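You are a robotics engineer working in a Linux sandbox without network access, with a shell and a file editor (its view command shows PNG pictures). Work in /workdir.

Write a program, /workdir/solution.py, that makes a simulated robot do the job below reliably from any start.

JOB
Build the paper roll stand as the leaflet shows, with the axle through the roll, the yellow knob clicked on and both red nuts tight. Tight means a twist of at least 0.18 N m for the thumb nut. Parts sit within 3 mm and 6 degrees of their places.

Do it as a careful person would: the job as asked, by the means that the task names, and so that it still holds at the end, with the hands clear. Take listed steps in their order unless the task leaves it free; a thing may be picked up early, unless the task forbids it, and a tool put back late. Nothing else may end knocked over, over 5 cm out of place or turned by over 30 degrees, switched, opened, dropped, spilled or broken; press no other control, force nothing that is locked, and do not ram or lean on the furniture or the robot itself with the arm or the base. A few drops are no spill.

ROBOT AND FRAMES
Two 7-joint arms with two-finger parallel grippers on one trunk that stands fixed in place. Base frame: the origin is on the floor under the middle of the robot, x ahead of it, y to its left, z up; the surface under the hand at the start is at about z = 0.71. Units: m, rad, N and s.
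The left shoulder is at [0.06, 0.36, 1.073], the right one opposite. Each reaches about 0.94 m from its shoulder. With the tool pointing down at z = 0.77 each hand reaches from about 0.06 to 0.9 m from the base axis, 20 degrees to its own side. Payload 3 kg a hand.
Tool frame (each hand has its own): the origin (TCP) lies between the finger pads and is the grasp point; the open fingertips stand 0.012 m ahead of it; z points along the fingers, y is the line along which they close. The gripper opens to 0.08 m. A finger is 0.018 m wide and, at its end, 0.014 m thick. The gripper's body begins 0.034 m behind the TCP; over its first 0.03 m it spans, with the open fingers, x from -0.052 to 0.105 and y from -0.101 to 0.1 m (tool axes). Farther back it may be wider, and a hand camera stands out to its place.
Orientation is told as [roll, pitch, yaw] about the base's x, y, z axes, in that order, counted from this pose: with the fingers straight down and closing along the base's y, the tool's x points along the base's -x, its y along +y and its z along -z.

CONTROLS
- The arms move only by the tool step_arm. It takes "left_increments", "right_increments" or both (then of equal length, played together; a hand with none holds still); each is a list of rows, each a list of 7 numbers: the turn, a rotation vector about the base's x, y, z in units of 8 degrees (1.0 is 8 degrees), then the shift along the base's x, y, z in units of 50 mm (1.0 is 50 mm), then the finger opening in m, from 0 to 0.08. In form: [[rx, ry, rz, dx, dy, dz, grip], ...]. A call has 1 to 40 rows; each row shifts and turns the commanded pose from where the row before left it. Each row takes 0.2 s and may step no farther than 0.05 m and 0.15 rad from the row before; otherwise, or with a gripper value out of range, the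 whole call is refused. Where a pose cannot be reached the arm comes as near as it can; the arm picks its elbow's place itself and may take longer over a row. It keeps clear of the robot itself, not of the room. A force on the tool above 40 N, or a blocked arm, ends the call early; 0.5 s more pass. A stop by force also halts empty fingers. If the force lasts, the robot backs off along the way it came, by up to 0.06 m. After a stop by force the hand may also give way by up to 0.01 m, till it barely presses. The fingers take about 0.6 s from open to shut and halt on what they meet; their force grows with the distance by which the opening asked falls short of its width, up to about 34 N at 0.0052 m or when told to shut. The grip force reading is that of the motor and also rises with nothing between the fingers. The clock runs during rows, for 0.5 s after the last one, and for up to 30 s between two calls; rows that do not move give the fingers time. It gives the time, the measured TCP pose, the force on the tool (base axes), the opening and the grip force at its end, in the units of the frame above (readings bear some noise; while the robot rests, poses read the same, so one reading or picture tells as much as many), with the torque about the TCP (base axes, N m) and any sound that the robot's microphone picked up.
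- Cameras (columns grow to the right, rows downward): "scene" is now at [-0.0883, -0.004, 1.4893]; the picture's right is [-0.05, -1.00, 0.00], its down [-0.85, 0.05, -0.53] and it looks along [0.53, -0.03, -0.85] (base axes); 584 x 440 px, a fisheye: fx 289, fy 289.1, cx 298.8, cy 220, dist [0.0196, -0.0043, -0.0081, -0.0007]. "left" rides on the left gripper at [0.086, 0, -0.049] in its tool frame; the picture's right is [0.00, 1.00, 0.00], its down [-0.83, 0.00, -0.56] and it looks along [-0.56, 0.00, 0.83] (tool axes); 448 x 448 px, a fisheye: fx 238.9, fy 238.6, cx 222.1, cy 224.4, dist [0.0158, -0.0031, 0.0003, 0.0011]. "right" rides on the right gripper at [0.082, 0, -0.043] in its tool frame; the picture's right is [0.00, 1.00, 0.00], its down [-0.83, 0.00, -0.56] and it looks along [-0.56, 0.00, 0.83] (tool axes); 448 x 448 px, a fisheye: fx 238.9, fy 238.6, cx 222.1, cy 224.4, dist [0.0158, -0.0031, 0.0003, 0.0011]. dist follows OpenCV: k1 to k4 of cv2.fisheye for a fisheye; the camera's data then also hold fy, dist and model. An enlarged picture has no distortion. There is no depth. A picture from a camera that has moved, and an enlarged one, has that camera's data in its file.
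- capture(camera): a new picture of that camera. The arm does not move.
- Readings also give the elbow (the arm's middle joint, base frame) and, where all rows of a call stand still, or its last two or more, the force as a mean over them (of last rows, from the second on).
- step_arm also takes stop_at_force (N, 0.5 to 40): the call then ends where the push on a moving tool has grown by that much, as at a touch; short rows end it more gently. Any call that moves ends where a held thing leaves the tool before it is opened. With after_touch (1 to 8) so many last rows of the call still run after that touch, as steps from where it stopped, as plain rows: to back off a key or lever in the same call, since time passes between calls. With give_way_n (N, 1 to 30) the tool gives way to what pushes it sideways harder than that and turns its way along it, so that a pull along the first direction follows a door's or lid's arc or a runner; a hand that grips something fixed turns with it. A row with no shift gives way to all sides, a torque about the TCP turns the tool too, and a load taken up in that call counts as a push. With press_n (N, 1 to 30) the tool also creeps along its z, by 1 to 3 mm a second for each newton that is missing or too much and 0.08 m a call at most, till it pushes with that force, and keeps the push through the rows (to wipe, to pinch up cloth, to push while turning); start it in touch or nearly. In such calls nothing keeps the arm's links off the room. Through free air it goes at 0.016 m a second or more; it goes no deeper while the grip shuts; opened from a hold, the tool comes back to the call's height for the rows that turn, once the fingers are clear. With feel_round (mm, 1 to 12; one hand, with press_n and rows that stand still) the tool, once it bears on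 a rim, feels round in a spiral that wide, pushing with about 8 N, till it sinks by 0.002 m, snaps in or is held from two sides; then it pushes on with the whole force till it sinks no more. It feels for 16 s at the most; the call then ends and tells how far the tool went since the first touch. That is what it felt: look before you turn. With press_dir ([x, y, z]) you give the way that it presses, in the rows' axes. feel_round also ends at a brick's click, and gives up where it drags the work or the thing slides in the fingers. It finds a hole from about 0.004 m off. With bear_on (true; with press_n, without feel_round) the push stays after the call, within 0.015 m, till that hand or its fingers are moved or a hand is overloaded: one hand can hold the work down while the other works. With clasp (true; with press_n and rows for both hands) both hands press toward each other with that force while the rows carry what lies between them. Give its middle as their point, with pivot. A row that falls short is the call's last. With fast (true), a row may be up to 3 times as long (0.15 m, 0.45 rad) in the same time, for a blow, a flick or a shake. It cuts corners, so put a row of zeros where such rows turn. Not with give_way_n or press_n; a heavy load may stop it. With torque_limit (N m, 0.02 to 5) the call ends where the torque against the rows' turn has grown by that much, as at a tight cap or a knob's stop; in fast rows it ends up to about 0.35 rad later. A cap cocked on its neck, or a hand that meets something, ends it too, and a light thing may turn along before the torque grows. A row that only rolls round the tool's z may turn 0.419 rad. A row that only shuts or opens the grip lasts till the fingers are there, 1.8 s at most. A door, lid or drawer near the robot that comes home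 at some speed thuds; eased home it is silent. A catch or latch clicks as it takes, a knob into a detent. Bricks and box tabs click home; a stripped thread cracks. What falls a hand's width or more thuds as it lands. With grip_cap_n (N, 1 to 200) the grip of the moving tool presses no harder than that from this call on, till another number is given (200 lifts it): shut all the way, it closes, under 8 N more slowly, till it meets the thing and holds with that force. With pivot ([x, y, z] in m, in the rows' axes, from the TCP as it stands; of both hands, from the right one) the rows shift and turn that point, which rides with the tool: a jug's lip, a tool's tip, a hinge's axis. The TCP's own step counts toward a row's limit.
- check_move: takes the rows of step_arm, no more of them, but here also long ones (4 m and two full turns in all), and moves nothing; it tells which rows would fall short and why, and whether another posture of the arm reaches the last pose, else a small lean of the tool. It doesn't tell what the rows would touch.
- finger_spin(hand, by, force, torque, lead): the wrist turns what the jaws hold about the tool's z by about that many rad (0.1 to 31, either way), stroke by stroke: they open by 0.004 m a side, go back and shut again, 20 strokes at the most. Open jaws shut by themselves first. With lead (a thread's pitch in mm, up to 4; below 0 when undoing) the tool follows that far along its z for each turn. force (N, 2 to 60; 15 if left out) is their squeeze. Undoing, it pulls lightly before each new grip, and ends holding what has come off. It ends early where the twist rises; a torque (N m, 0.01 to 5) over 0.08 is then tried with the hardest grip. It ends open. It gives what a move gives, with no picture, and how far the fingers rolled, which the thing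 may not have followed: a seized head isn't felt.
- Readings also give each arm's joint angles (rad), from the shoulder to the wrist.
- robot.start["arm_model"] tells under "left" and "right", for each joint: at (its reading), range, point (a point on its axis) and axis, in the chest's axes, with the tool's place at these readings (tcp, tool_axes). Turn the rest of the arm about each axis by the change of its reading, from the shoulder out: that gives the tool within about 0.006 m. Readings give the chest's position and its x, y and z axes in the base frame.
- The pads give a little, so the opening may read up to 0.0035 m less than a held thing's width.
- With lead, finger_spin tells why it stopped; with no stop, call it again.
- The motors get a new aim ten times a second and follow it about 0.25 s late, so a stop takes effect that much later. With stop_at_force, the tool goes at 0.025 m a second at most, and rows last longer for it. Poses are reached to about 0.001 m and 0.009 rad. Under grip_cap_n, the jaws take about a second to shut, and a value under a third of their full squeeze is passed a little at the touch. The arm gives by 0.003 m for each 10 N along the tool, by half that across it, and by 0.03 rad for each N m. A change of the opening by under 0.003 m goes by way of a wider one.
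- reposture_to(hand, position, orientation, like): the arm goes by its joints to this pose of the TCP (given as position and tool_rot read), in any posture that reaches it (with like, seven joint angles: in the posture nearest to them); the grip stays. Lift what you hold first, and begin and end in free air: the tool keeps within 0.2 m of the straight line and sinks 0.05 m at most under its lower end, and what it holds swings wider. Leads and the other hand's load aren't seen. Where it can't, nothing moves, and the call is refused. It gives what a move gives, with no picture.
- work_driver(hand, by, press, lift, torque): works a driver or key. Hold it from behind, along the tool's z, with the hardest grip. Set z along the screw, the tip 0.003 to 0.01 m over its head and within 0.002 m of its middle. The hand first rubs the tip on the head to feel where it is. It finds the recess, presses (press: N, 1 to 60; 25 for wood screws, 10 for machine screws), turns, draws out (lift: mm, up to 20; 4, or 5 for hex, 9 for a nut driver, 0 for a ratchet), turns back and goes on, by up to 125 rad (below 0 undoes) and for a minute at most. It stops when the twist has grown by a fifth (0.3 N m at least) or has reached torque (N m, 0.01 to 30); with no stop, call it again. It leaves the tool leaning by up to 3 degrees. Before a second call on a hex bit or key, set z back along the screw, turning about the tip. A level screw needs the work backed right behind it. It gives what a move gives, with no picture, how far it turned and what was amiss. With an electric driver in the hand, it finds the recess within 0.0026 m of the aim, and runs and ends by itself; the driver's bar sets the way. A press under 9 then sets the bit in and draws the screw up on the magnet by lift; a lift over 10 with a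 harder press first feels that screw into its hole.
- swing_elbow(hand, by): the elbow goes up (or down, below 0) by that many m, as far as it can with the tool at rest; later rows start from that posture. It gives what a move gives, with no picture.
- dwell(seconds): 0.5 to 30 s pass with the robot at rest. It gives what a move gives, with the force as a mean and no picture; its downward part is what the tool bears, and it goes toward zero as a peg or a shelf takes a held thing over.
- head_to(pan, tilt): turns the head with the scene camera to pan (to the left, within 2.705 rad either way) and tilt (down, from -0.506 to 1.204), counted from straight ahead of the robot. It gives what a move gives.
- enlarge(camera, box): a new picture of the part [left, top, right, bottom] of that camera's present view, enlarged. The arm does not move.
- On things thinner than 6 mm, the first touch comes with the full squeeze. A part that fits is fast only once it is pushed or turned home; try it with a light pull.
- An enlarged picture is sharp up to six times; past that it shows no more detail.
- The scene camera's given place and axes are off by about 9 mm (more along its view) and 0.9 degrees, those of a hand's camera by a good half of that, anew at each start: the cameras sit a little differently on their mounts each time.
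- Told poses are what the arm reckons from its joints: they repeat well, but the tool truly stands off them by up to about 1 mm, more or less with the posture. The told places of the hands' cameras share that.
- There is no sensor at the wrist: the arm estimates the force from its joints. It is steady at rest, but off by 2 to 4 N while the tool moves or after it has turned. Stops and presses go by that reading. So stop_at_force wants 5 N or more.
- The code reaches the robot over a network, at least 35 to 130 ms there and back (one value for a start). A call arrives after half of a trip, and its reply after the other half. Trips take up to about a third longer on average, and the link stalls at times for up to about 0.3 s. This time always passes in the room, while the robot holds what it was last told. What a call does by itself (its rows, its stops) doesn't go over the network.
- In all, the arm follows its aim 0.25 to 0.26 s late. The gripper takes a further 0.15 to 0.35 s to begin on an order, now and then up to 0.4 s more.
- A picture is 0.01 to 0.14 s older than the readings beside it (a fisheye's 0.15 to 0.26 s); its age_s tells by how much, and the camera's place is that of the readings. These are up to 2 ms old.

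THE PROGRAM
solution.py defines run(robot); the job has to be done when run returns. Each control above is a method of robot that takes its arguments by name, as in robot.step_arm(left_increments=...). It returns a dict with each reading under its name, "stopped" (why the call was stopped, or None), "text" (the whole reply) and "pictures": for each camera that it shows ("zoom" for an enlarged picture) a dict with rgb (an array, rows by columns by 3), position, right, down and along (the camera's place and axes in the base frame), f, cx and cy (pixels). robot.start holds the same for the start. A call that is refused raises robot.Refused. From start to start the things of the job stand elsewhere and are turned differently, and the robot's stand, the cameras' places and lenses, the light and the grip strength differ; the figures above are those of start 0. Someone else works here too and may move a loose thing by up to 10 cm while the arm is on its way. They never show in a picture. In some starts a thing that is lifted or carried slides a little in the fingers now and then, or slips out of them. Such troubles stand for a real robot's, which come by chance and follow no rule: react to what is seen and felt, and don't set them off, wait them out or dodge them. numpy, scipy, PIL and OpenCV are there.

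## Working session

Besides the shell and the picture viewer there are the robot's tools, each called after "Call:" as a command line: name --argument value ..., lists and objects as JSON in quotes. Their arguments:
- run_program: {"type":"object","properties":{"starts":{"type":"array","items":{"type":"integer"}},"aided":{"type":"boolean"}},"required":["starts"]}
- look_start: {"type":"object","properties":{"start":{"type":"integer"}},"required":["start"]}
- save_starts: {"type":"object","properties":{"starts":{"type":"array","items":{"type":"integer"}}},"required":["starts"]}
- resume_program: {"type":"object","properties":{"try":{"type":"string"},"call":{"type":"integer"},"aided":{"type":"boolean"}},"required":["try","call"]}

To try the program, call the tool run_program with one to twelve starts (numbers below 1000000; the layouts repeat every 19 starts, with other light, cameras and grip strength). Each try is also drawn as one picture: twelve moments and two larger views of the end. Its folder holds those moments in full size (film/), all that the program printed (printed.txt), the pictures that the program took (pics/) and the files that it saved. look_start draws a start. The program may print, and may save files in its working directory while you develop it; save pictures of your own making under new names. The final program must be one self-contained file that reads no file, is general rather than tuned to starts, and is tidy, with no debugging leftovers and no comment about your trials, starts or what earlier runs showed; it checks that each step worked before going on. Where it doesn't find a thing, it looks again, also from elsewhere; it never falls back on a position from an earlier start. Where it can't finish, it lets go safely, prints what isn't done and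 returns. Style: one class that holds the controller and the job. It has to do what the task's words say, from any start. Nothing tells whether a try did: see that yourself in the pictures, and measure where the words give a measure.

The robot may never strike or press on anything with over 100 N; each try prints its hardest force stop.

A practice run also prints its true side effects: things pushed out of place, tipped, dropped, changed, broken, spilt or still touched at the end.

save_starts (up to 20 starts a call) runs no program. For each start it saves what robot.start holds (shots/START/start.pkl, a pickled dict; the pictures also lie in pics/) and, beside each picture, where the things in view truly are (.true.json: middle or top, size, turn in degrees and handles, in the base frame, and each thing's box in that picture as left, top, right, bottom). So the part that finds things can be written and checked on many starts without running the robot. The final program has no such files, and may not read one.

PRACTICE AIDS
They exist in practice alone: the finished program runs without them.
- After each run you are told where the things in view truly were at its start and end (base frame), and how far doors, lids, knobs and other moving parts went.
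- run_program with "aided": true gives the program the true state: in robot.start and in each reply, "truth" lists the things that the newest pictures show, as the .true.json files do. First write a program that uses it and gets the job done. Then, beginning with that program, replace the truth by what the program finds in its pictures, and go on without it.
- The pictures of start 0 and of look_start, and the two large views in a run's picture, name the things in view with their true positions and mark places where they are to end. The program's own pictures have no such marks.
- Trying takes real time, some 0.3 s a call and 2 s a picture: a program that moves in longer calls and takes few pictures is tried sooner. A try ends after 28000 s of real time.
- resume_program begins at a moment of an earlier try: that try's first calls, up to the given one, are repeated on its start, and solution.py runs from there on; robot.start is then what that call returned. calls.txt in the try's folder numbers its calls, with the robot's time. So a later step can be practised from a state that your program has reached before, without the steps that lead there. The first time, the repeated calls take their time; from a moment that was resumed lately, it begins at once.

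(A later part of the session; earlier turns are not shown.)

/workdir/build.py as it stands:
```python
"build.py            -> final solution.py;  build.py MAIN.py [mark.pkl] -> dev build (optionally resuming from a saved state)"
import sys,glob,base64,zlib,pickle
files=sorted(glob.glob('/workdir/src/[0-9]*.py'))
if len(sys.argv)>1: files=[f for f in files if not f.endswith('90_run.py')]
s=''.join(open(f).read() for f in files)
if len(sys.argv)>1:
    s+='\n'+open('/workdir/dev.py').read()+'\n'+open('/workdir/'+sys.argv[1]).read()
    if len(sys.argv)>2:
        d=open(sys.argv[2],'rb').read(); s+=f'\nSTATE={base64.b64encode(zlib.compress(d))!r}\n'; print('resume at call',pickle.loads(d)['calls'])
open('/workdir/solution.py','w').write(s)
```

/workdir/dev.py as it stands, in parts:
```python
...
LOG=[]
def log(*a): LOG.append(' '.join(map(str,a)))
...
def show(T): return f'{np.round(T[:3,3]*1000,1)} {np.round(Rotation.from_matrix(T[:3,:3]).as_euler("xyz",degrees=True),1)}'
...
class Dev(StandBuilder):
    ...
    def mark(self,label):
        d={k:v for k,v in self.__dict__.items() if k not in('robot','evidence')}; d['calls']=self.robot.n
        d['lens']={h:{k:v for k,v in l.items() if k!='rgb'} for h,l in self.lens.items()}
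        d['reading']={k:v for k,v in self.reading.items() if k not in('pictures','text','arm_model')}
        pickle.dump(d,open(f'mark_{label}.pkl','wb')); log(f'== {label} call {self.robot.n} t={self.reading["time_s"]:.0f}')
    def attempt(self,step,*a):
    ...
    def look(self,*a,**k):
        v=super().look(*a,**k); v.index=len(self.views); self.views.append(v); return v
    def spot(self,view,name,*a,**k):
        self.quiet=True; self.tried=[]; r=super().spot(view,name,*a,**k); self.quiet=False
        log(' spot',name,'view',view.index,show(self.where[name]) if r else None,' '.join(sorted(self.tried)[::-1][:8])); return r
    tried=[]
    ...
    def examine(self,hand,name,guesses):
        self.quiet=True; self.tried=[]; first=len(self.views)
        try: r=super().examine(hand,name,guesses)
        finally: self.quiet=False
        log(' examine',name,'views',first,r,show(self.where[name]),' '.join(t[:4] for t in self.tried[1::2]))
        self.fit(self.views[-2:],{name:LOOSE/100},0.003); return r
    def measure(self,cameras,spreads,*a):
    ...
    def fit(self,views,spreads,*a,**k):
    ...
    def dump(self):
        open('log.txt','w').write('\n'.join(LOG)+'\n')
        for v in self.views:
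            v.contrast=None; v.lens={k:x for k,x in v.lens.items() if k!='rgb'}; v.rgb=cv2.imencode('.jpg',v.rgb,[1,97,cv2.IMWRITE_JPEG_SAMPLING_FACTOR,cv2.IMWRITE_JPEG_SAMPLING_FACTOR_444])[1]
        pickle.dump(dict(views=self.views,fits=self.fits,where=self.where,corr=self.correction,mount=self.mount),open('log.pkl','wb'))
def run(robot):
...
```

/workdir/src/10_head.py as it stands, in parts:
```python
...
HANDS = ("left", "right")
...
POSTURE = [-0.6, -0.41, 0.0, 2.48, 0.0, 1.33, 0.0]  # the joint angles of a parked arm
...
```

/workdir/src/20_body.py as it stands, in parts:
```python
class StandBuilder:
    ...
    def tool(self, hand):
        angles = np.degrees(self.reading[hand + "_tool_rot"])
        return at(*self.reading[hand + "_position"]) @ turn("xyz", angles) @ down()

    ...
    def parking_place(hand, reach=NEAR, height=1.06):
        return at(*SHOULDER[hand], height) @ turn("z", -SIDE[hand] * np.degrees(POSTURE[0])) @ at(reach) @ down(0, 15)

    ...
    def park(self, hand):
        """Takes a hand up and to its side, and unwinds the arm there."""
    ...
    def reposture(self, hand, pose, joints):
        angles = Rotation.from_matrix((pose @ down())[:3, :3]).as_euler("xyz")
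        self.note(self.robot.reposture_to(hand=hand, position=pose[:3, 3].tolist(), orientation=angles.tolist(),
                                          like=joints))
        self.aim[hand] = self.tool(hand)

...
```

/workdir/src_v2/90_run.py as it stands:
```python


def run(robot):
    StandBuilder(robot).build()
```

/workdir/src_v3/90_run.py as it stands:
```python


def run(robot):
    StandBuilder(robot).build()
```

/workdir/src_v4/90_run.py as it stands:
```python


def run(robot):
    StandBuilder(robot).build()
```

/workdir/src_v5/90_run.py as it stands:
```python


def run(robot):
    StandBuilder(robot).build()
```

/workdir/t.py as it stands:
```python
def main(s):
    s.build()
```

```bash
cd /workdir; cut -c1-200 runs/048_start18/log.txt | tail -50
```

```text
 #67 t=122 step_arm {'press_n': 28, 'bear_on': True, 'press_dir': [0, -0.1, -1]} l [ 461.  -287.   739.6] F[-7.4  9.4 27.1] T[0.28 0.09 0.1 ] o0.0 
pressed 735.2 F [ 2.6 -1.6 -0.2] T [-0.24  0.03  0.09] o 0.0273 L [-7.4  9.4 27.1] (-381, 726, 0, 176.0) (-345, 715, 0, -94.0)
rock 1 742.3 F [  4.5  -1.5 -11.1] T [-0.15  0.11  0.12] o 0.0277 L [-9.1  8.3 27.6] (-381, 727, 0, 175.0) (-346, 717, 1, -95.0)
rock -1 743.8 F [ 4.4 -3.4 -6.3] T [ 0.35  0.03 -0.02] o 0.0281 L [-6.2  6.2 26.7] (-380, 732, 3, 175.0) (-347, 720, 2, -95.0)
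 #74 t=132 step_arm {} r [ 318.9 -378.3  741.9] F[1.6 0.2 1.1] T[-0.13  0.06 -0.01] o36.0 stops so far: 1, the hardest at 40 N stopped in row 1 (left hand): the force on the tool passed its limit at 4
>>> Traceback (most recent call last):
  File "solution.py", line 1712, in g
    r=f(**a); s.felt.append({x:y for x,y in r.items() if x.endswith(('opening','torque'))})
           ~~~~~~~~~~~~^^
Refused: row 1 steps farther than a row can; nothing moved
```

```bash
cd /workdir
cp -r src src_v6 && python3 build.py t.py
```

```text
(no output)
```

Call:
run_program --starts '[38,42,44,52,40,45,48,49,53,55,41,43]'

```text
start 38: the program ran to its end; ended at 999 s after 515 calls; force stops 0; side effects: none; picture: runs/049_start38/film.png
truly, at the start (base frame, m): roll stand board middle [0.476, -0.011, 0.731], turned -7.0 degrees; forked side piece middle [0.452, -0.285, 0.72], turned -62.0 degrees; forked side piece middle [0.441, -0.374, 0.72], turned -62.0 degrees; wooden axle middle [0.359, 0.354, 0.729], turned 179.0 degrees; drawing paper roll middle [0.427, 0.353, 0.742], turned 179.0 degrees; pen ledge middle [0.556, 0.392, 0.729], turned 95.0 degrees; paper clamp bar middle [0.309, 0.355, 0.726], turned -91.0 degrees; thumb nut middle [0.34, -0.158, 0.718], turned 0.0 degrees; thumb nut middle [0.489, -0.213, 0.718], turned -143.0 degrees; axle knob middle [0.421, -0.204, 0.72], turned 9.0 degrees; pine green marker cap middle [0.737, -0.29, 0.826], turned -74.0 degrees; salmon marker cap middle [0.749, -0.28, 0.829], turned -101.0 degrees; yellow marker cap middle [0.762, -0.272, 0.825], turned -96.0 degrees; turquoise marker cap middle [0.777, -0.273, 0.825], turned -79.0 degrees; mint green marker cap middle [0.749, -0.323, 0.823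], turned 41.0 degrees; lilac marker cap middle [0.735, -0.331, 0.82], turned 26.0 degrees
truly, at the end (base frame, m): roll stand board middle [0.457, 0.004, 0.731], turned -88.0 degrees; forked side piece middle [0.487, 0.12, 0.769], turned 92.0 degrees; forked side piece middle [0.497, -0.109, 0.769], turned 92.0 degrees; wooden axle middle [0.492, 0.008, 0.775], turned -178.0 degrees; drawing paper roll middle [0.492, 0.005, 0.771], turned -178.0 degrees; pen ledge middle [0.492, 0.005, 0.82], turned 92.0 degrees; paper clamp bar middle [0.404, 0.001, 0.735], turned -88.0 degrees; thumb nut middle [0.41, -0.123, 0.748], turned 18.0 degrees; thumb nut middle [0.399, 0.126, 0.748], turned 131.0 degrees; axle knob middle [0.498, -0.13, 0.775], turned -178.0 degrees; large black parts tray middle [0.433, 0.353, 0.719], turned -91.0 degrees; small black parts tray middle [0.409, -0.323, 0.715], turned -99.0 degrees
Trouble: the ledge does not go down over the prongs.
The stand is built.

start 42: the program ran to its end; ended at 1093 s after 651 calls; force stops 0; side effects: none; picture: runs/049_start42/film.png
truly, at the start (base frame, m): roll stand board middle [0.473, -0.011, 0.731], turned 127.0 degrees; forked side piece middle [0.452, -0.255, 0.72], turned 0.0 degrees; forked side piece middle [0.456, -0.345, 0.72], turned 0.0 degrees; wooden axle middle [0.394, 0.39, 0.729], turned -178.0 degrees; drawing paper roll middle [0.462, 0.392, 0.742], turned -178.0 degrees; pen ledge middle [0.553, 0.395, 0.729], turned -88.0 degrees; paper clamp bar middle [0.344, 0.389, 0.726], turned -88.0 degrees; thumb nut middle [0.267, -0.275, 0.718], turned -166.0 degrees; thumb nut middle [0.428, -0.445, 0.718], turned 152.0 degrees; axle knob middle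 [0.277, -0.146, 0.72], turned -11.0 degrees; pine green marker cap middle [0.737, -0.29, 0.826], turned -74.0 degrees; salmon marker cap middle [0.749, -0.28, 0.829], turned -101.0 degrees; yellow marker cap middle [0.762, -0.272, 0.825], turned -96.0 degrees; lilac marker cap middle [0.735, -0.331, 0.82], turned 26.0 degrees; mint green marker cap middle [0.749, -0.323, 0.823], turned 41.0 degrees; turquoise marker cap middle [0.777, -0.273, 0.825], turned -79.0 degrees
truly, at the end (base frame, m): roll stand board middle [0.462, 0.024, 0.731], turned -97.0 degrees; forked side piece middle [0.512, 0.133, 0.769], turned 83.0 degrees; forked side piece middle [0.483, -0.095, 0.769], turned -97.0 degrees; wooden axle middle [0.498, 0.021, 0.775], turned 173.0 degrees; drawing paper roll middle [0.497, 0.018, 0.771], turned -81.0 degrees; pen ledge middle [0.497, 0.019, 0.82], turned -97.0 degrees; paper clamp bar middle [0.411, 0.03, 0.735], turned -97.0 degrees; thumb nut middle [0.395, -0.094, 0.748], turned -172.0 degrees; thumb nut middle [0.426, 0.154, 0.748], turned 115.0 degrees; axle knob middle [0.48, -0.116, 0.775], turned 173.0 degrees; large black parts tray middle [0.471, 0.392, 0.719], turned -89.0 degrees; small black parts tray middle [0.415, -0.3, 0.715], turned -90.0 degrees
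Trouble: the nut1 does not go over its stud.
The stand is built.

start 44: the simulator could not run this start; take another

start 52: the simulator could not run this start; take another

start 40: the program did not end by itself; ended at 592 s after 390 calls; force stops 0; side effects: roll nut1 is still touched; picture: runs/049_start40/film.png
truly, at the start (base frame, m): roll stand board middle [0.625, 0.055, 0.731], turned -85.0 degrees; forked side piece middle [0.615, -0.236, 0.72], turned -74.0 degrees; forked side piece middle [0.618, -0.326, 0.72], turned -74.0 degrees; wooden axle middle [0.543, 0.416, 0.729], turned -175.0 degrees; drawing paper roll middle [0.611, 0.422, 0.742], turned -175.0 degrees; pen ledge middle [0.701, 0.43, 0.729], turned -85.0 degrees; paper clamp bar middle [0.493, 0.412, 0.726], turned -85.0 degrees; thumb nut middle [0.453, 0.084, 0.718], turned -102.0 degrees; thumb nut middle [0.426, -0.36, 0.718], turned -32.0 degrees; axle knob middle [0.437, -0.301, 0.72], turned -58.0 degrees; small black parts tray middle [0.578, -0.281, 0.715], turned -91.0 degrees; large black parts tray middle [0.617, 0.423, 0.719], turned -85.0 degrees; pine green marker cap middle [0.887, -0.241, 0.826], turned -74.0 degrees; salmon marker cap middle [0.899, -0.23, 0.829], turned -101.0 degrees; lilac marker cap middle [0.885, -0.281, 0.82], turned 26.0 degrees
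truly, at the end (base frame, m): roll stand board middle [0.625, 0.055, 0.731], turned -85.0 degrees; forked side piece middle [0.672, -0.056, 0.769], turned 95.0 degrees; forked side piece middle [0.651, 0.173, 0.769], turned 95.0 degrees; wooden axle middle [0.661, 0.061, 0.775], turned -175.0 degrees; drawing paper roll middle [0.662, 0.057, 0.771], turned 56.0 degrees; pen ledge middle [0.661, 0.058, 0.82], turned -85.0 degrees; paper clamp bar middle [0.574, 0.05, 0.735], turned -85.0 degrees; thumb nut middle [0.453, 0.084, 0.718], turned -102.0 degrees; thumb nut middle [0.585, -0.075, 0.791], turned 48.0 degrees; axle knob middle [0.674, -0.077, 0.775], turned 5.0 degrees; small black parts tray middle [0.578, -0.281, 0.715], turned -91.0 degrees; emerald green marker cap middle [0.833, -0.097, 0.716], turned -77.0 degrees; rose pink marker cap middle [0.847, -0.089, 0.716], turned -79.0 degrees; emerald green marker middle [0.845, -0.151, 0.716], turned -79.0 degrees; peach marker cap middle [0.864, -0.108, 0.716], turned -77.0 degrees; rose pink marker middle [0.858, -0.143, 0.716], turned -77.0 degrees
Trouble: the nut1 is not where it was.

start 45: the program ran to its end; ended at 1054 s after 541 calls; force stops 0; side effects: none; picture: runs/049_start45/film.png
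truly, at the start (base frame, m): roll stand board middle [0.471, 0.053, 0.731], turned -74.0 degrees; forked side piece middle [0.522, -0.245, 0.72], turned -64.0 degrees; forked side piece middle [0.54, -0.333, 0.72], turned -64.0 degrees; wooden axle middle [0.415, 0.415, 0.729], turned -176.0 degrees; drawing paper roll middle [0.484, 0.42, 0.742], turned -176.0 degrees; pen ledge middle [0.61, 0.378, 0.729], turned -96.0 degrees; paper clamp bar middle [0.366, 0.412, 0.726], turned -86.0 degrees; thumb nut middle [0.404, -0.326, 0.722], turned -78.0 degrees; thumb nut middle [0.328, -0.275, 0.718], turned 123.0 degrees; axle knob middle [0.311, 0.004, 0.72], turned -125.0 degrees; small black parts tray middle [0.493, -0.295, 0.715], turned -81.0 degrees; pine green marker cap middle [0.787, -0.24, 0.826], turned -74.0 degrees; lilac marker cap middle [0.785, -0.281, 0.82], turned 26.0 degrees; salmon marker cap middle [0.799, -0.23, 0.829], turned -101.0 degrees; mint green marker cap middle [0.799, -0.273, 0.823], turned 41.0 degrees; yellow marker cap middle [0.812, -0.222, 0.825], turned -96.0 degrees
truly, at the end (base frame, m): roll stand board middle [0.477, 0.043, 0.731], turned -91.0 degrees; forked side piece middle [0.511, -0.072, 0.769], turned 89.0 degrees; forked side piece middle [0.515, 0.157, 0.769], turned 89.0 degrees; wooden axle middle [0.513, 0.046, 0.775], turned 179.0 degrees; drawing paper roll middle [0.513, 0.042, 0.771], turned -53.0 degrees; pen ledge middle [0.512, 0.042, 0.82], turned -91.0 degrees; paper clamp bar middle [0.425, 0.044, 0.735], turned -91.0 degrees; thumb nut middle [0.423, -0.081, 0.748], turned -76.0 degrees; thumb nut middle [0.428, 0.169, 0.748], turned 78.0 degrees; axle knob middle [0.51, -0.092, 0.775],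 turned -1.0 degrees; large black parts tray middle [0.49, 0.42, 0.719], turned -86.0 degrees
The stand is built.

start 48: the program ran to its end; ended at 980 s after 514 calls; force stops 0; side effects: none; picture: runs/049_start48/film.png
truly, at the start (base frame, m): roll stand board middle [0.569, -0.027, 0.731], turned -94.0 degrees; forked side piece middle [0.57, -0.294, 0.72], turned 5.0 degrees; forked side piece middle [0.575, -0.384, 0.72], turned 5.0 degrees; wooden axle middle [0.488, 0.334, 0.729], turned 175.0 degrees; drawing paper roll middle [0.556, 0.329, 0.742], turned 175.0 degrees; pen ledge middle [0.69, 0.395, 0.729], turned 80.0 degrees; paper clamp bar middle [0.438, 0.339, 0.726], turned -95.0 degrees; thumb nut middle [0.383, -0.221, 0.718], turned 101.0 degrees; thumb nut middle [0.561, -0.48, 0.718], turned 48.0 degrees; axle knob middle [0.445, -0.351, 0.724], turned 69.0 degrees; small black parts tray middle [0.534, -0.34, 0.715], turned -89.0 degrees; large black parts tray middle [0.562, 0.328, 0.719], turned -95.0 degrees; pine green marker cap middle [0.837, -0.341, 0.826], turned -74.0 degrees; lilac marker cap middle [0.835, -0.381, 0.82], turned 26.0 degrees; salmon marker cap middle [0.849, -0.33, 0.829], turned -101.0 degrees; mint green marker cap middle [0.849, -0.373, 0.823], turned 41.0 degrees
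truly, at the end (base frame, m): roll stand board middle [0.567, -0.027, 0.731], turned -94.0 degrees; forked side piece middle [0.595, -0.144, 0.769], turned 86.0 degrees; forked side piece middle [0.61, 0.086, 0.769], turned 86.0 degrees; wooden axle middle [0.603, -0.027, 0.775], turned 176.0 degrees; drawing paper roll middle [0.603, -0.03, 0.771], turned 176.0 degrees; pen ledge middle [0.602, -0.029, 0.82], turned 86.0 degrees; paper clamp bar middle [0.515, -0.024, 0.735], turned -94.0 degrees; thumb nut middle [0.507, -0.148, 0.748], turned 61.0 degrees; thumb nut middle [0.523, 0.102, 0.748], turned 53.0 degrees; axle knob middle [0.594, -0.165, 0.775], turned 176.0 degrees; small black parts tray middle [0.534, -0.34, 0.715], turned -89.0 degrees
The stand is built.

start 49: the simulator could not run this start; take another

start 53: the program ran to its end; ended at 1697 s after 885 calls; force stops 0; side effects: roll nut0 on the floor; picture: runs/049_start53/film.png
truly, at the start (base frame, m): roll stand board middle [0.623, 0.039, 0.731], turned 144.0 degrees; forked side piece middle [0.587, -0.199, 0.72], turned 0.0 degrees; forked side piece middle [0.59, -0.289, 0.72], turned 0.0 degrees; wooden axle middle [0.52, 0.421, 0.729], turned 175.0 degrees; drawing paper roll middle [0.588, 0.416, 0.742], turned 175.0 degrees; pen ledge middle [0.679, 0.408, 0.729], turned -95.0 degrees; paper clamp bar middle [0.471, 0.426, 0.726], turned -95.0 degrees; thumb nut middle [0.416, 0.046, 0.718], turned 153.0 degrees; thumb nut middle [0.558, -0.399, 0.718], turned 30.0 degrees; axle knob middle [0.489, -0.404, 0.72], turned 130.0 degrees; small black parts tray middle [0.55, -0.244, 0.715], turned -90.0 degrees; large black parts tray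 middle [0.594, 0.415, 0.719], turned -95.0 degrees; pine green marker cap middle [0.887, -0.241, 0.826], turned -74.0 degrees; lilac marker cap middle [0.885, -0.281, 0.82], turned 26.0 degrees; salmon marker cap middle [0.899, -0.23, 0.829], turned -101.0 degrees; mint green marker cap middle [0.899, -0.273, 0.823], turned 41.0 degrees
truly, at the end (base frame, m): roll stand board middle [0.627, 0.055, 0.731], turned -100.0 degrees; forked side piece middle [0.683, 0.162, 0.769], turned 80.0 degrees; forked side piece middle [0.643, -0.064, 0.769], turned -100.0 degrees; wooden axle middle [0.663, 0.051, 0.775], turned 170.0 degrees; drawing paper roll middle [0.663, 0.05, 0.771], turned -65.0 degrees; pen ledge middle [0.662, 0.049, 0.82], turned -100.0 degrees; paper clamp bar middle [0.576, 0.064, 0.735], turned -100.0 degrees; thumb nut middle [0.241, 0.268, 0.008], turned -27.0 degrees; thumb nut middle [0.554, -0.058, 0.748], turned -13.0 degrees; axle knob middle [0.639, -0.085, 0.775], turned 170.0 degrees; large black parts tray middle [0.595, 0.415, 0.719], turned -95.0 degrees
Trouble: a part slipped out of the fingers.
Trouble: the nut2 is not to be seen.
Trouble: the nut2 is not to be seen.
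Trouble: the nut2 is not to be seen.
Trouble: the nut2 is not to be seen.
Trouble: the nut2 is not to be seen.
Trouble: the nut2 is not to be seen.
Not done: the left nut.

start 55: the program ran to its end; ended at 1010 s after 539 calls; force stops 0; side effects: none; picture: runs/049_start55/film.png
truly, at the start (base frame, m): roll stand board middle [0.607, -0.068, 0.731], turned -88.0 degrees; forked side piece middle [0.595, -0.316, 0.72], turned 2.0 degrees; forked side piece middle [0.602, -0.406, 0.72], turned 2.0 degrees; wooden axle middle [0.533, 0.352, 0.729], turned 173.0 degrees; drawing paper roll middle [0.601, 0.344, 0.742], turned 173.0 degrees; pen ledge middle [0.707, 0.279, 0.729], turned -104.0 degrees; paper clamp bar middle [0.484, 0.359, 0.726], turned -97.0 degrees; thumb nut middle [0.403, -0.254, 0.718], turned -97.0 degrees; thumb nut middle [0.472, -0.144, 0.718], turned 141.0 degrees; axle knob middle [0.424, -0.009, 0.72], turned 38.0 degrees; large black parts tray middle [0.607, 0.344, 0.719], turned -97.0 degrees; small black parts tray middle [0.56, -0.362, 0.715], turned -88.0 degrees; pine green marker cap middle [0.887, -0.34, 0.826], turned -74.0 degrees; salmon marker cap middle [0.899, -0.33, 0.829], turned -101.0 degrees; lilac marker cap middle [0.885, -0.381, 0.82], turned 26.0 degrees; yellow marker cap middle [0.912, -0.322, 0.825], turned -96.0 degrees
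truly, at the end (base frame, m): roll stand board middle [0.563, -0.032, 0.731], turned -91.0 degrees; forked side piece middle [0.598, -0.148, 0.769], turned 89.0 degrees; forked side piece middle [0.601, 0.082, 0.769], turned 89.0 degrees; wooden axle middle [0.6, -0.029, 0.775], turned 179.0 degrees; drawing paper roll middle [0.599, -0.033, 0.771], turned 54.0 degrees; pen ledge middle [0.599, -0.033, 0.82], turned -91.0 degrees; paper clamp bar middle [0.512, -0.033, 0.735], turned -91.0 degrees; thumb nut middle [0.51, -0.157, 0.748], turned -123.0 degrees; thumb nut middle [0.513, 0.093, 0.748], turned 105.0 degrees; axle knob middle [0.597, -0.167, 0.775], turned 179.0 degrees
The stand is built.

start 41: the program ran to its end; ended at 814 s after 486 calls; force stops 0; side effects: none; picture: runs/049_start41/film.png
truly, at the start (base frame, m): roll stand board middle [0.41, 0.107, 0.731], turned 75.0 degrees; forked side piece middle [0.465, -0.163, 0.72], turned -110.0 degrees; forked side piece middle [0.482, -0.251, 0.72], turned -110.0 degrees; wooden axle middle [0.36, 0.489, 0.729], turned 178.0 degrees; drawing paper roll middle [0.428, 0.487, 0.742], turned 178.0 degrees; pen ledge middle [0.579, 0.229, 0.725], turned 85.0 degrees; paper clamp bar middle [0.31, 0.492, 0.726], turned -92.0 degrees; thumb nut middle [0.361, -0.295, 0.722], turned -97.0 degrees; thumb nut middle [0.276, -0.119, 0.718], turned 146.0 degrees; axle knob middle [0.254, -0.191, 0.72], turned 25.0 degrees; pine green marker cap middle [0.737, -0.19, 0.826], turned -74.0 degrees; salmon marker cap middle [0.749, -0.18, 0.829], turned -101.0 degrees; yellow marker cap middle [0.762, -0.172, 0.825], turned -96.0 degrees; emerald green marker cap middle [0.683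, -0.047, 0.716], turned -77.0 degrees; rose pink marker cap middle [0.697, -0.039, 0.716], turned -79.0 degrees; turquoise marker cap middle [0.777, -0.173, 0.825], turned -79.0 degrees
truly, at the end (base frame, m): roll stand board middle [0.429, 0.081, 0.731], turned -90.0 degrees; forked side piece middle [0.466, 0.196, 0.769], turned 89.0 degrees; forked side piece middle [0.465, -0.034, 0.769], turned -91.0 degrees; wooden axle middle [0.466, 0.086, 0.775], turned 180.0 degrees; drawing paper roll middle [0.466, 0.084, 0.771], turned 157.0 degrees; pen ledge middle [0.579, 0.229, 0.725], turned 85.0 degrees; paper clamp bar middle [0.31, 0.492, 0.726], turned -92.0 degrees; thumb nut middle [0.361, -0.295, 0.722], turned -97.0 degrees; thumb nut middle [0.276, -0.119, 0.718], turned 146.0 degrees; axle knob middle [0.487, -0.204, 0.724], turned -117.0 degrees; large black parts tray middle [0.434, 0.487, 0.719], turned -92.0 degrees
Trouble: a part slipped out of the fingers.
Trouble: a part slipped out of the fingers.
Trouble: the knob is not where it was.
Trouble: it found no way there; nothing moved.
Trouble: it found no way there; nothing moved.
Trouble: it found no way there; nothing moved.
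Trouble: it found no way there; nothing moved.
Trouble: it found no way there; nothing moved.
Trouble: it found no way there; nothing moved.
Not done: the knob, centring the roll, the ledge, the bar, the right nut, the left nut.

start 43: the program ran to its end; ended at 994 s after 510 calls; force stops 0; side effects: none; picture: runs/049_start43/film.png
truly, at the start (base frame, m): roll stand board middle [0.496, -0.076, 0.731], turned -88.0 degrees; forked side piece middle [0.496, -0.32, 0.72], turned 15.0 degrees; forked side piece middle [0.524, -0.406, 0.72], turned 15.0 degrees; wooden axle middle [0.413, 0.28, 0.729], turned 177.0 degrees; drawing paper roll middle [0.481, 0.277, 0.742], turned 177.0 degrees; pen ledge middle [0.594, 0.293, 0.729], turned 73.0 degrees; paper clamp bar middle [0.363, 0.283, 0.726], turned -93.0 degrees; thumb nut middle [0.371, -0.519, 0.718], turned -127.0 degrees; thumb nut middle [0.351, -0.184, 0.718], turned 144.0 degrees; axle knob middle [0.427, -0.543, 0.72], turned 4.0 degrees; pine green marker cap middle [0.787, -0.391, 0.826], turned -74.0 degrees; salmon marker cap middle [0.799, -0.38, 0.829], turned -101.0 degrees; yellow marker cap middle [0.812, -0.372, 0.825], turned -96.0 degrees; large black parts tray middle [0.487, 0.277, 0.719], turned -93.0 degrees; turquoise marker cap middle [0.827, -0.374, 0.825], turned -79.0 degrees; emerald green marker cap middle [0.733, -0.247, 0.716], turned -77.0 degrees
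truly, at the end (base frame, m): roll stand board middle [0.498, -0.067, 0.731], turned -91.0 degrees; forked side piece middle [0.536, 0.047, 0.769], turned 89.0 degrees; forked side piece middle [0.532, -0.182, 0.769], turned 89.0 degrees; wooden axle middle [0.534, -0.066, 0.775], turned 179.0 degrees; drawing paper roll middle [0.534, -0.068, 0.771], turned -68.0 degrees; pen ledge middle [0.533, -0.068, 0.82], turned 89.0 degrees; paper clamp bar middle [0.447, -0.066, 0.735], turned -91.0 degrees; thumb nut middle [0.448, 0.059, 0.748], turned -159.0 degrees; thumb nut middle [0.444, -0.191, 0.748], turned 158.0 degrees; axle knob middle [0.532, -0.203, 0.775], turned 179.0 degrees; small black parts tray middle [0.473, -0.373, 0.715], turned -75.0 degrees
The stand is built.
```

```bash
cd /workdir; ls runs | grep 049; ls runs/049_start40 runs/049_start44 runs/049_start49 2>&1| grep -v fit | head -50; tail -5 runs/049_start40/calls.txt | cut -c1-300; cat runs/049_start40/printed.txt | tail; free -g; nproc; df -h /workdir | tail -1; du -sh runs
```

```text
049_start38
049_start40
049_start41
049_start42
049_start43
049_start44
049_start45
049_start48
049_start49
049_start52
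049_start53
049_start55
runs/049_start40:
calls.txt
film
film.png
mark_1.pkl
mark_2.pkl
mark_3.pkl
mark_4.pkl
mark_5.pkl
mark_6.pkl
mark_7.pkl
mark_8.pkl
mark_9.pkl
mark_T1.pkl
pics
printed.txt
solution.py

runs/049_start44:
mark_1.pkl
mark_2.pkl
mark_3.pkl
mark_4.pkl
mark_5.pkl
mark_6.pkl
mark_7.pkl
mark_8.pkl
pics
printed.txt
solution.py

runs/049_start49:
mark_1.pkl
mark_2.pkl
mark_3.pkl
mark_4.pkl
mark_5.pkl
mark_6.pkl
mark_7.pkl
mark_8.pkl
pics
printed.txt
solution.py
386 583.9 s step_arm
387 586.1 s step_arm
388 587.8 s step_arm
389 588.0 s check_move
390 591.8 s step_arm
Trouble: the nut1 is not where it was.
               total        used        free      shared  buff/cache   available
Mem:               3           0           3           0           0           3
Swap:              0           0           0
2
/dev/vda        252G  4.7G   77G   6% /
3.2G	runs
```

```bash
cd /workdir && grep -n "^==\|^!!\|^>>>" runs/049_start41/log.txt | cut -c1-220; awk '/begin mount_knob/{f=1} f' runs/049_start41/log.txt | cut -c1-330 | head -70
```

```text
1:== begin survey ()
18:== 1 call 58 t=104
19:== begin mount_fork ('fork1',)
28:!! ['mount_fork:1262', 'go:544', 'move:464', 'play:456']
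29:>>> Trouble: a part slipped out of the fingers.
30:== T1 call 87 t=156
53:== 2 call 150 t=270
54:== begin turn_board ()
60:!! ['turn_board:1332', 'play:456']
61:>>> Trouble: a part slipped out of the fingers.
62:== T2 call 162 t=292
79:== 3 call 208 t=378
80:== begin mount_fork ('fork2',)
98:== 4 call 254 t=456
99:== begin mount_roll ()
128:== 5 call 331 t=558
129:== begin mount_knob ()
132:!! ['mount_knob:1444', 'fetch:1120', 'take:1084', 'measure:1768', 'measure:1016']
133:>>> Trouble: the knob is not where it was.
134:== T3 call 340 t=575
165:!! ['mount_knob:1449', 'go:547', 'park:570', 'reposture:574', 'g:1712', 'call:67', '_answer:53']
166:>>> Trouble: it found no way there; nothing moved.
167:== T4 call 402 t=664
174:>>> Trouble: it found no way there; nothing moved.
175:== T5 call 416 t=688
182:>>> Trouble: it found no way there; nothing moved.
183:== T6 call 430 t=711
190:>>> Trouble: it found no way there; nothing moved.
191:== T7 call 444 t=735
198:>>> Trouble: it found no way there; nothing moved.
199:== T8 call 458 t=758
206:>>> Trouble: it found no way there; nothing moved.
207:== begin clear_hands ()
211:== 7 call 486 t=814
212:>>> Not done: the knob, centring the roll, the ledge, the bar, the right nut, the left nut.
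== begin mount_knob ()
 meas 92-92 #338 knob 0.81 [ 1.7 -1.7  0.7] [-0.   0.1 -0. ]
 meas 93-95 #340 knob 0.04/0.04/0.05 [-0.  0. -0.] [ 0.  0. -0.]
!! ['mount_knob:1444', 'fetch:1120', 'take:1084', 'measure:1768', 'measure:1016']
>>> Trouble: the knob is not where it was.
== T3 call 340 t=575
recover {'left': None, 'right': None} {'knob'}
 #341 t=578 dwell {'seconds': 2} 
 spot knob view 72 [ 268.2 -271.5  708.2] [-11.    8.1  -0.8] 0.86*1.0 0.77*1.0 0.77*0.9 0.76*0.8 0.76*0.8 0.75*0.8 0.74*1.0 0.73*0.8
 #356 check: right hand (row 16: joint 4 at its end (1 is at the shoulder); short by 0.006 m and 0.017 rad; another posture of the arm reaches the last pose)
 #357 check: right hand (row 14: joint 4 at its end (1 is at the shoulder); short by 0.006 m and 0.017 rad; another posture of the arm reaches the last pose)
 #358 check: right hand (row 14: joint 4 at its end (1 is at the shoulder); short by 0.024 m and 0.07 rad; another posture of the arm reaches the last pose)
 #359 check: right hand (row 20: joint 4 at its end (1 is at the shoulder); short by 0.019 m and 0.07 rad; another posture of the arm reaches the last pose)
 #360 check: right hand (row 16: joint 4 at its end (1 is at the shoulder); short by 0.026 m and 0.087 rad; another posture of the arm reaches the last pose)
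 #361 check: right hand (row 16: joint 4 at its end (1 is at the shoulder); short by 0.015 m and 0.052 rad; another posture of the arm reaches the last pose)
 #362 check: right hand (row 13: joint 4 at its end (1 is at the shoulder); short by 0.03 m and 0.087 rad; another posture of the arm reaches the last pose)
 #363 check: right hand (row 13: joint 4 at its end (1 is at the shoulder); short by 0.021 m and 0.052 rad; another posture of the arm reaches the last pose)
 #364 check: right hand (row 20: joint 4 at its end (1 is at the shoulder); short by 0.02 m and 0.07 rad; another posture of the arm reaches the last pose)
 #365 check: right hand (row 14: joint 4 at its end (1 is at the shoulder); short by 0.007 m and 0.017 rad; another posture of the arm reaches the last pose)
 #366 check: right hand (row 11: joint 4 at its end (1 is at the shoulder); short by 0.028 m and 0.087 rad; another posture of the arm reaches the last pose)
 #367 check: right hand (row 11: joint 4 at its end (1 is at the shoulder); short by 0.008 m and 0.017 rad; another posture of the arm reaches the last pose)
 #368 check: right hand (row 18: joint 4 at its end (1 is at the shoulder); short by 0.005 m and 0.017 rad; another posture of the arm reaches the last pose)
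 #369 check: right hand (row 15: joint 4 at its end (1 is at the shoulder); short by 0.028 m and 0.087 rad; another posture of the arm reaches the last pose)
 #370 check: right hand (row 15: joint 4 at its end (1 is at the shoulder); short by 0.029 m and 0.105 rad; another posture of the arm reaches the last pose)
 #371 check: right hand (row 11: joint 4 at its end (1 is at the shoulder); short by 0.027 m and 0.087 rad; another posture of the arm reaches the last pose)
 #372 check: right hand (row 11: joint 4 at its end (1 is at the shoulder); short by 0.028 m and 0.087 rad; another posture of the arm reaches the last pose)
 #373 check: right hand (row 19: joint 4 at its end (1 is at the shoulder); short by 0.029 m and 0.105 rad; another posture of the arm reaches the last pose)
 examine knob views 73 True [ 272.5 -268.   709.9] [-0.1  0.2 -0.8] 0.85 0.85 0.75 0.33 0.33 0.34 0.33 0.36 0.32 0.32 0.31 0.29 0.34 0.35 0.33
 fit 96 #377 v[73, 74] knob 0.85 [-0. -0.  0.] [ 0. -0.  0.] [0.8, 0.9]
 #380 t=617 reposture_to {'hand': 'right'} r [ 357.5 -563.5 1060. ] F[ 0.  -2.8 -3.1] T[0.27 0.24 0.02] o79.9[-0.6  -0.4  -0.    2.48  0.    1.32  0.  ] 
recovered {'left': None, 'right': None}
 meas 97-97 #386 knob 0.81 [-1.1 -0.3  0.2] [-0.1  0.   0. ]
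 meas 98-98 #389 knob 0.79 [-0.1 -0.1  0.3] [-0.  0.  0.]
 #391 t=636 step_arm {'stop_at_force': 9} r [ 271.4 -268.8  727.4] F[-0.3  2.2 -0.6] T[-0.11 -0.01  0.1 ] o39.3 
 #400 t=660 reposture_to {'hand': 'right'} r [ 451.2 -627.2 1007.3] F[ 0.2 -3.8 -7.3] T[0.38 0.52 0.15] o26.7[-2.44 -0.01  1.84  2.2   0.01  1.2  -0.  ] 
 #401 t=664 reposture_to {'hand': 'right'} r [ 451.2 -627.3 1007.3] F[ 0.6 -4.1 -8.4] T[0.55 0.64 0.12] o26.7[-2.58 -0.01  1.98  2.2   0.01  1.2  -0.  ] 
!! ['mount_knob:1449', 'go:547', 'park:570', 'reposture:574', 'g:1712', 'call:67', '_answer:53']
>>> Trouble: it found no way there; nothing moved.
== T4 call 402 t=664
recover {'left': None, 'right': 'knob'} set()
 #403 t=667 dwell {'seconds': 2} 
 #408 t=673 reposture_to {'hand': 'right'} r [ 451.2 -627.5 1007.3] F[-0.3 -3.5 -7.6] T[0.36 0.61 0.13] o26.7[-2.48 -0.01  1.88  2.2   0.01  1.2  -0.01] 
 #409 t=677 reposture_to {'hand': 'right'} r [ 451.  -627.6 1007.2] F[-0.2 -4.6 -7.9] T[0.65 0.46 0.13] o26.7[-2.48 -0.01  1.88  2.2   0.01  1.2  -0.01] 
 #414 t=683 reposture_to {'hand': 'right'} r [ 451.3 -627.3 1006.9] F[-0.6 -3.6 -7.2] T[0.4  0.54 0.12] o26.7[-2.45 -0.01  1.85  2.2   0.    1.2  -0.01] 
 #415 t=688 reposture_to {'hand': 'right'} r [ 451.3 -627.2 1007.2] F[ 0.7 -4.7 -7.1] T[0.48 0.54 0.24] o26.7[-2.45 -0.    1.85  2.2   0.    1.2  -0.  ] 
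>>> Trouble: it found no way there; nothing moved.
== T5 call 416 t=688
recover {'left': None, 'right': 'knob'} set()
 #417 t=691 dwell {'seconds': 2} 
 #422 t=698 reposture_to {'hand': 'right'} r [ 451.4 -627.9 1007. ] F[-0.2 -3.5 -7.5] T[0.4  0.48 0.1 ] o26.7[-2.47 -0.01  1.86  2.2   0.01  1.2  -0.01] 
 #423 t=702 reposture_to {'hand': 'right'} r [ 451.3 -627.8 1006.9] F[ 0.1 -4.5 -8.3] T[0.44 0.49 0.15] o26.7[-2.46 -0.01  1.86  2.2   0.01  1.2  -0.01] 
 #428 t=707 reposture_to {'hand': 'right'} r [ 451.4 -628.2 1006.8] F[ 0.  -4.5 -7.2] T[0.49 0.57 0.14] o26.7[-2.46 -0.01  1.86  2.2   0.01  1.2  -0.  ] 
 #429 t=711 reposture_to {'hand': 'right'} r [ 451.3 -627.8 1006.6] F[-0.1 -4.6 -6.6] T[0.48 0.49 0.18] o26.7[-2.46 -0.01  1.85  2.2   0.    1.2  -0.01] 
>>> Trouble: it found no way there; nothing moved.
== T6 call 430 t=711
recover {'left': None, 'right': 'knob'} set()
 #431 t=714 dwell {'seconds': 2} 
 #436 t=721 reposture_to {'hand': 'right'} r [ 451.7 -627.5 1006.8] F[ 0.  -3.8 -7.7] T[0.53 0.5  0.15] o26.7[-2.45 -0.01  1.85  2.2   0.01  1.2  -0.01] 
 #437 t=726 reposture_to {'hand': 'right'} r [ 451.2 -627.5 1007. ] F[ 1.1 -5.2 -7.8] T[0.72 0.58 0.05] o26.7[-2.44 -0.01  1.84  2.2   0.01  1.2  -0.01] 
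 #442 t=731 reposture_to {'hand': 'right'} r [ 451.2 -628.4 1006.8] F[ 1.  -3.8 -8.1] T[0.4  0.57 0.13] o26.7[-2.46 -0.01  1.86  2.2   0.01  1.2  -0.01] 
 #443 t=735 reposture_to {'hand': 'right'} r [ 451.2 -628.2 1006.6] F[ 0.3 -3.2 -7.4] T[0.28 0.4  0.22] o26.7[-2.45 -0.01  1.85  2.2   0.01  1.2  -0.01] 
>>> Trouble: it found no way there; nothing moved.
== T7 call 444 t=735
recover {'left': None, 'right': 'knob'} set()
 #445 t=738 dwell {'seconds': 2} 
 #450 t=744 reposture_to {'hand': 'right'} r [ 451.2 -627.8 1007.1] F[-0.2 -3.5 -7.5] T[0.48 0.47 0.1 ] o26.7[-2.45 -0.02  1.85  2.19  0.02  1.21 -0.01] 
 #451 t=748 reposture_to {'hand': 'right'} r [ 451.2 -627.8 1007.1] F[ 1.1 -4.3 -7. ] T[0.48 0.63 0.26] o26.7[-2.45 -0.01  1.84  2.2   0.01  1.2  -0.01] 
 #456 t=754 reposture_to {'hand': 'right'} r [ 451.1 -627.7 1007.3] F[ 0.2 -3.8 -7.6] T[0.4  0.58 0.18] o26.7[-2.45 -0.01  1.85  2.2   0.01  1.2  -0.01] 
 #457 t=758 reposture_to {'hand': 'right'} r [ 451.3 -627.5 1007.4] F[ 1.1 -3.9 -8.1] T[0.44 0.74 0.23] o26.7[-2.44 -0.01  1.84  2.2   0.01  1.2  -0.01] 
>>> Trouble: it found no way there; nothing moved.
```

```bash
cd /workdir && grep -n "^==\|^!!\|^>>>" runs/049_start53/log.txt | cut -c1-200 | tail -32; awk '/begin mount_nut ..nut2/{f=1} f' runs/049_start53/log.txt | cut -c1-260 | head -24
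```

```text
41:== begin mount_fork ('fork2',)
58:== 4 call 155 t=277
59:== begin mount_roll ()
87:== 5 call 226 t=372
88:== begin mount_knob ()
103:== 6 call 276 t=453
104:== begin centre_roll ()
112:== 7 call 299 t=485
113:== begin mount_ledge ()
124:== 8 call 329 t=526
125:== begin mount_bar ()
144:== 9 call 382 t=598
145:== begin mount_nut ('nut1', 'right')
175:== 10 call 469 t=842
176:== begin mount_nut ('nut2', 'left')
181:!! ['mount_nut:1653', 'start_nut:1570', 'go:544', 'move:464', 'play:456']
182:>>> Trouble: a part slipped out of the fingers.
183:== T1 call 482 t=861
198:>>> Trouble: the nut2 is not to be seen.
199:== T2 call 551 t=1005
214:>>> Trouble: the nut2 is not to be seen.
215:== T3 call 618 t=1143
230:>>> Trouble: the nut2 is not to be seen.
231:== T4 call 685 t=1280
246:>>> Trouble: the nut2 is not to be seen.
247:== T5 call 751 t=1418
262:>>> Trouble: the nut2 is not to be seen.
263:== T6 call 818 t=1561
278:>>> Trouble: the nut2 is not to be seen.
279:== begin clear_hands ()
280:== 12 call 885 t=1697
281:>>> Not done: the left nut.
== begin mount_nut ('nut2', 'left')
 meas 142-142 #474 nut2 0.83 [2.7 3.5 0.4] [-0. -0.  0.]
 meas 143-143 #477 nut2 0.84 [0.2 0.1 0.1] [-0. -0.  0.]
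 #479 t=857 step_arm {'stop_at_force': 9} r [416.9  47.8 726.9] F[-0.1 -0.2 -1.2] T[-0.06  0.01  0.07] o38.0 
 #482 t=861 step_arm {} r [503.6 115.5 793.3] F[-0.2 -0.4 -0.8] T[-0.06 -0.05  0.09] o0.0 heard: thud stopped in row 7 (right hand): the held thing left the tool; the commanded pose is now the measured one
!! ['mount_nut:1653', 'start_nut:1570', 'go:544', 'move:464', 'play:456']
>>> Trouble: a part slipped out of the fingers.
== T1 call 482 t=861
recover {'left': None, 'right': 'nut2'} set()
 #483 t=864 dwell {'seconds': 2} 
 spot nut2 view 107 None 0.41*0.2 0.40*0.1 0.37*0.2 0.36*0.2 0.35*0.2 0.34*0.1 0.33*0.2 0.33*0.1
 spot nut2 view 108 None 
 spot nut2 view 109 None 0.80*0.9 0.79*0.9 0.78*0.9 0.75*0.9 0.74*0.8 0.74*0.8 0.74*0.8 0.71*0.8
 spot nut2 view 110 None 0.30*0.0 0.29*0.0 0.28*0.0 0.28*0.0 0.28*0.0 0.26*0.0 0.26*0.0 0.25*0.0
 spot nut2 view 111 None 0.59*0.0 0.58*0.0 0.57*0.0 0.57*0.0 0.53*0.0 0.52*0.0 0.52*0.0 0.50*0.0
 spot nut2 view 112 None 0.35*0.0 0.34*0.0 0.32*0.0 0.32*0.0 0.31*0.0 0.30*0.0 0.30*0.0 0.30*0.0
 spot nut2 view 113 None 
 spot nut2 view 114 None 
 spot nut2 view 115 None 0.41*0.0 0.39*0.0 0.35*0.0 0.34*0.0 0.34*0.0 0.33*0.0 0.32*0.0 0.32*0.0
 spot nut2 view 116 None 0.36*0.0 0.36*0.0 0.35*0.0 0.35*0.0 0.33*0.0 0.33*0.0 0.32*0.0 0.31*0.0
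 spot nut2 view 117 None 0.49*0.0 0.47*0.0 0.45*0.0 0.44*0.0 0.44*0.0 0.43*0.0 0.42*0.0 0.42*0.0
 spot nut2 view 118 None 0.38*0.0 0.35*0.0 0.35*0.0 0.35*0.0 0.34*0.0 0.34*0.0 0.34*0.0 0.33*0.0
>>> Trouble: the nut2 is not to be seen.
== T2 call 551 t=1005
```

```bash
cd /workdir && python3 - <<'EOF'
s=open('dev.py').read()
s=s.replace("""        v=super().look(*a,**k); v.index=len(self.views); self.views.append(v); return v""",
"""        v=super().look(*a,**k); v.index=len(self.views)
        self.views.append(SimpleNamespace(**{**vars(v),'contrast':None,'lens':{k:x for k,x in v.lens.items() if k!='rgb'},'rgb':cv2.imencode('.jpg',v.rgb,[1,97,cv2.IMWRITE_JPEG_SAMPLING_FACTOR,cv2.IMWRITE_JPEG_SAMPLING_FACTOR_444])[1]}))
        self.last=[*self.last[-1:],v]; return v
    last=[]""")
s=s.replace("self.fit(self.views[-2:],","self.fit(self.last,")
s=s.replace("""        for v in self.views:
            v.contrast=None; v.lens={k:x for k,x in v.lens.items() if k!='rgb'}; v.rgb=cv2.imencode('.jpg',v.rgb,[1,97,cv2.IMWRITE_JPEG_SAMPLING_FACTOR,cv2.IMWRITE_JPEG_SAMPLING_FACTOR_444])[1]
""","""        import resource; open('log.txt','a').write(f'max rss {resource.getrusage(0).ru_maxrss//1024} MB, cpu {time.process_time():.0f} s\\n')
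""")
s=s.replace("if k not in('robot','evidence')}","if k not in('robot','evidence','last')}")
s=s.replace("log(f'== {label} call {self.robot.n} t={self.reading[\"time_s\"]:.0f}')","log(f'== {label} call {self.robot.n} t={self.reading[\"time_s\"]:.0f}'); open('log.txt','w').write('\\n'.join(LOG)+'\\n')")
open('dev.py','w').write(s)
EOF
grep -n "def mark" -A6 dev.py | tail -2 | cut -c1-250
cat > t_rep.py <<'EOF'
def main(s):
    h='right'
    def J(t): log(t,np.array(s.reading[h+'_joint angles']),show(s.tool(h)))
    def rep(t,pose,like):
        try: s.reposture(h,pose,like); J(t)
        except s.robot.Refused as e: log(t,'REFUSED',e)
    for hand in HANDS: s.park(hand)
    J('parked')
    up=s.parking_place(h,0.474,1.007); place=s.parking_place(h)
    for j1 in (-1.2,-1.8,-2.45):
        rep(f'twist {j1}',up,[j1,0,-0.6-j1,2.2,0,1.2,0])
    rep('back',place,POSTURE)
    for j1 in (-1.8,-1.2,-0.6):
        rep(f'untwist {j1}',up,[j1,0,-0.6-j1,2.2,0,1.2,0])
    rep('back',place,POSTURE)
    for j1 in (-1.2,-1.8,-2.45):
        rep(f'twist {j1}',up,[j1,0,-0.6-j1,2.2,0,1.2,0])
    rep('direct',up,[-0.6,0,0,2.2,0,1.2,0])
    rep('back',place,POSTURE)
EOF
python3 build.py t_rep.py
```

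```text
44-    def attempt(self,step,*a):
45-        if self.stepno<Dev.skip: self.stepno+=1; return True
```

Call:
resume_program --try "049_start41" --call 1

```text
start 41: the program crashed; ended at 0 s after 0 calls; force stops 0; side effects: none; picture: runs/050_start41/film.png
truly, at the start (base frame, m): roll stand board middle [0.41, 0.107, 0.731], turned 75.0 degrees; forked side piece middle [0.465, -0.163, 0.72], turned -110.0 degrees; forked side piece middle [0.482, -0.251, 0.72], turned -110.0 degrees; wooden axle middle [0.36, 0.489, 0.729], turned 178.0 degrees; drawing paper roll middle [0.428, 0.487, 0.742], turned 178.0 degrees; pen ledge middle [0.579, 0.229, 0.725], turned 85.0 degrees; paper clamp bar middle [0.31, 0.492, 0.726], turned -92.0 degrees; thumb nut middle [0.361, -0.295, 0.722], turned -97.0 degrees; thumb nut middle [0.276, -0.119, 0.718], turned 146.0 degrees; axle knob middle [0.254, -0.191, 0.72], turned 25.0 degrees; pine green marker cap middle [0.737, -0.19, 0.826], turned -74.0 degrees; salmon marker cap middle [0.749, -0.18, 0.829], turned -101.0 degrees; yellow marker cap middle [0.762, -0.172, 0.825], turned -96.0 degrees; emerald green marker cap middle [0.683, -0.047, 0.716], turned -77.0 degrees; rose pink marker cap middle [0.697, -0.039, 0.716], turned -79.0 degrees; turquoise marker cap middle [0.777, -0.173, 0.825], turned -79.0 degrees
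truly, at the end (base frame, m): roll stand board middle [0.41, 0.107, 0.731], turned 75.0 degrees; forked side piece middle [0.465, -0.163, 0.72], turned -110.0 degrees; forked side piece middle [0.482, -0.251, 0.72], turned -110.0 degrees; wooden axle middle [0.36, 0.489, 0.729], turned 178.0 degrees; drawing paper roll middle [0.428, 0.487, 0.742], turned 178.0 degrees; pen ledge middle [0.579, 0.229, 0.725], turned 85.0 degrees; paper clamp bar middle [0.31, 0.492, 0.726], turned -92.0 degrees; thumb nut middle [0.361, -0.295, 0.722], turned -97.0 degrees; thumb nut middle [0.276, -0.119, 0.718], turned 146.0 degrees; axle knob middle [0.254, -0.191, 0.72], turned 25.0 degrees; pine green marker cap middle [0.737, -0.19, 0.826], turned -74.0 degrees; salmon marker cap middle [0.749, -0.18, 0.829], turned -101.0 degrees; yellow marker cap middle [0.762, -0.172, 0.825], turned -96.0 degrees; emerald green marker cap middle [0.683, -0.047, 0.716], turned -77.0 degrees; rose pink marker cap middle [0.697, -0.039, 0.716], turned -79.0 degrees; turquoise marker cap middle [0.777, -0.173, 0.825], turned -79.0 degrees
Traceback (most recent call last):
  File "solution.py", line 1792, in run
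    s=Dev(robot)
  File "solution.py", line 1728, in __init__
    else: super().__init__(robot)
          ~~~~~~~~~~~~~~~~^^^^^^^
  File "solution.py", line 368, in __init__
    self.lens = {hand: robot.start["pictures"][hand] for hand in HANDS}
                       ~~~~~~~~~~~~~~~~~~~~~~~^^^^^^
KeyError: 'left'
```

```bash
cd /workdir && grep -v "^ #" runs/050_start41/log.txt | cut -c1-200
```

```text
grep: runs/050_start41/log.txt: No such file or directory
```

```bash
cd /workdir && python3 build.py t_rep.py runs/033_start18/mark_1.pkl
```

```text
resume at call 49
```

Call:
resume_program --try "033_start18" --call 49

```text
start 18: the program ran to its end; ended at 124 s after 13 calls; force stops 0; side effects: none; picture: runs/051_start18/film.png
truly, at the start (base frame, m): roll stand board middle [0.405, -0.039, 0.731], turned 87.0 degrees; forked side piece middle [0.471, -0.302, 0.72], turned 9.0 degrees; forked side piece middle [0.468, -0.392, 0.72], turned 10.0 degrees; wooden axle middle [0.39, 0.349, 0.729], turned 171.0 degrees; drawing paper roll middle [0.457, 0.339, 0.742], turned 171.0 degrees; pen ledge middle [0.547, 0.325, 0.729], turned -99.0 degrees; paper clamp bar middle [0.341, 0.357, 0.726], turned -99.0 degrees; thumb nut middle [0.263, 0.028, 0.718], turned 34.0 degrees; thumb nut middle [0.281, -0.305, 0.718], turned 98.0 degrees; axle knob middle [0.32, -0.38, 0.725], turned 176.0 degrees; small black parts tray middle [0.431, -0.344, 0.715], turned -94.0 degrees; pine green marker cap middle [0.737, -0.341, 0.826], turned -74.0 degrees; salmon marker cap middle [0.749, -0.33, 0.829], turned -101.0 degrees; emerald green marker cap middle [0.683, -0.197, 0.716], turned -77.0 degrees; lilac marker cap middle [0.735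, -0.381, 0.82], turned 26.0 degrees; yellow marker cap middle [0.762, -0.322, 0.825], turned -96.0 degrees
truly, at the end (base frame, m): roll stand board middle [0.405, -0.039, 0.731], turned 87.0 degrees; forked side piece middle [0.471, -0.302, 0.72], turned 9.0 degrees; forked side piece middle [0.468, -0.392, 0.72], turned 10.0 degrees; wooden axle middle [0.39, 0.349, 0.729], turned 171.0 degrees; drawing paper roll middle [0.457, 0.339, 0.742], turned 171.0 degrees; pen ledge middle [0.547, 0.325, 0.729], turned -99.0 degrees; paper clamp bar middle [0.341, 0.357, 0.726], turned -99.0 degrees; thumb nut middle [0.263, 0.028, 0.718], turned 34.0 degrees; thumb nut middle [0.281, -0.305, 0.718], turned 98.0 degrees; axle knob middle [0.32, -0.38, 0.725], turned 176.0 degrees; small black parts tray middle [0.431, -0.344, 0.715], turned -94.0 degrees; large black parts tray middle [0.463, 0.338, 0.719], turned -99.0 degrees
```

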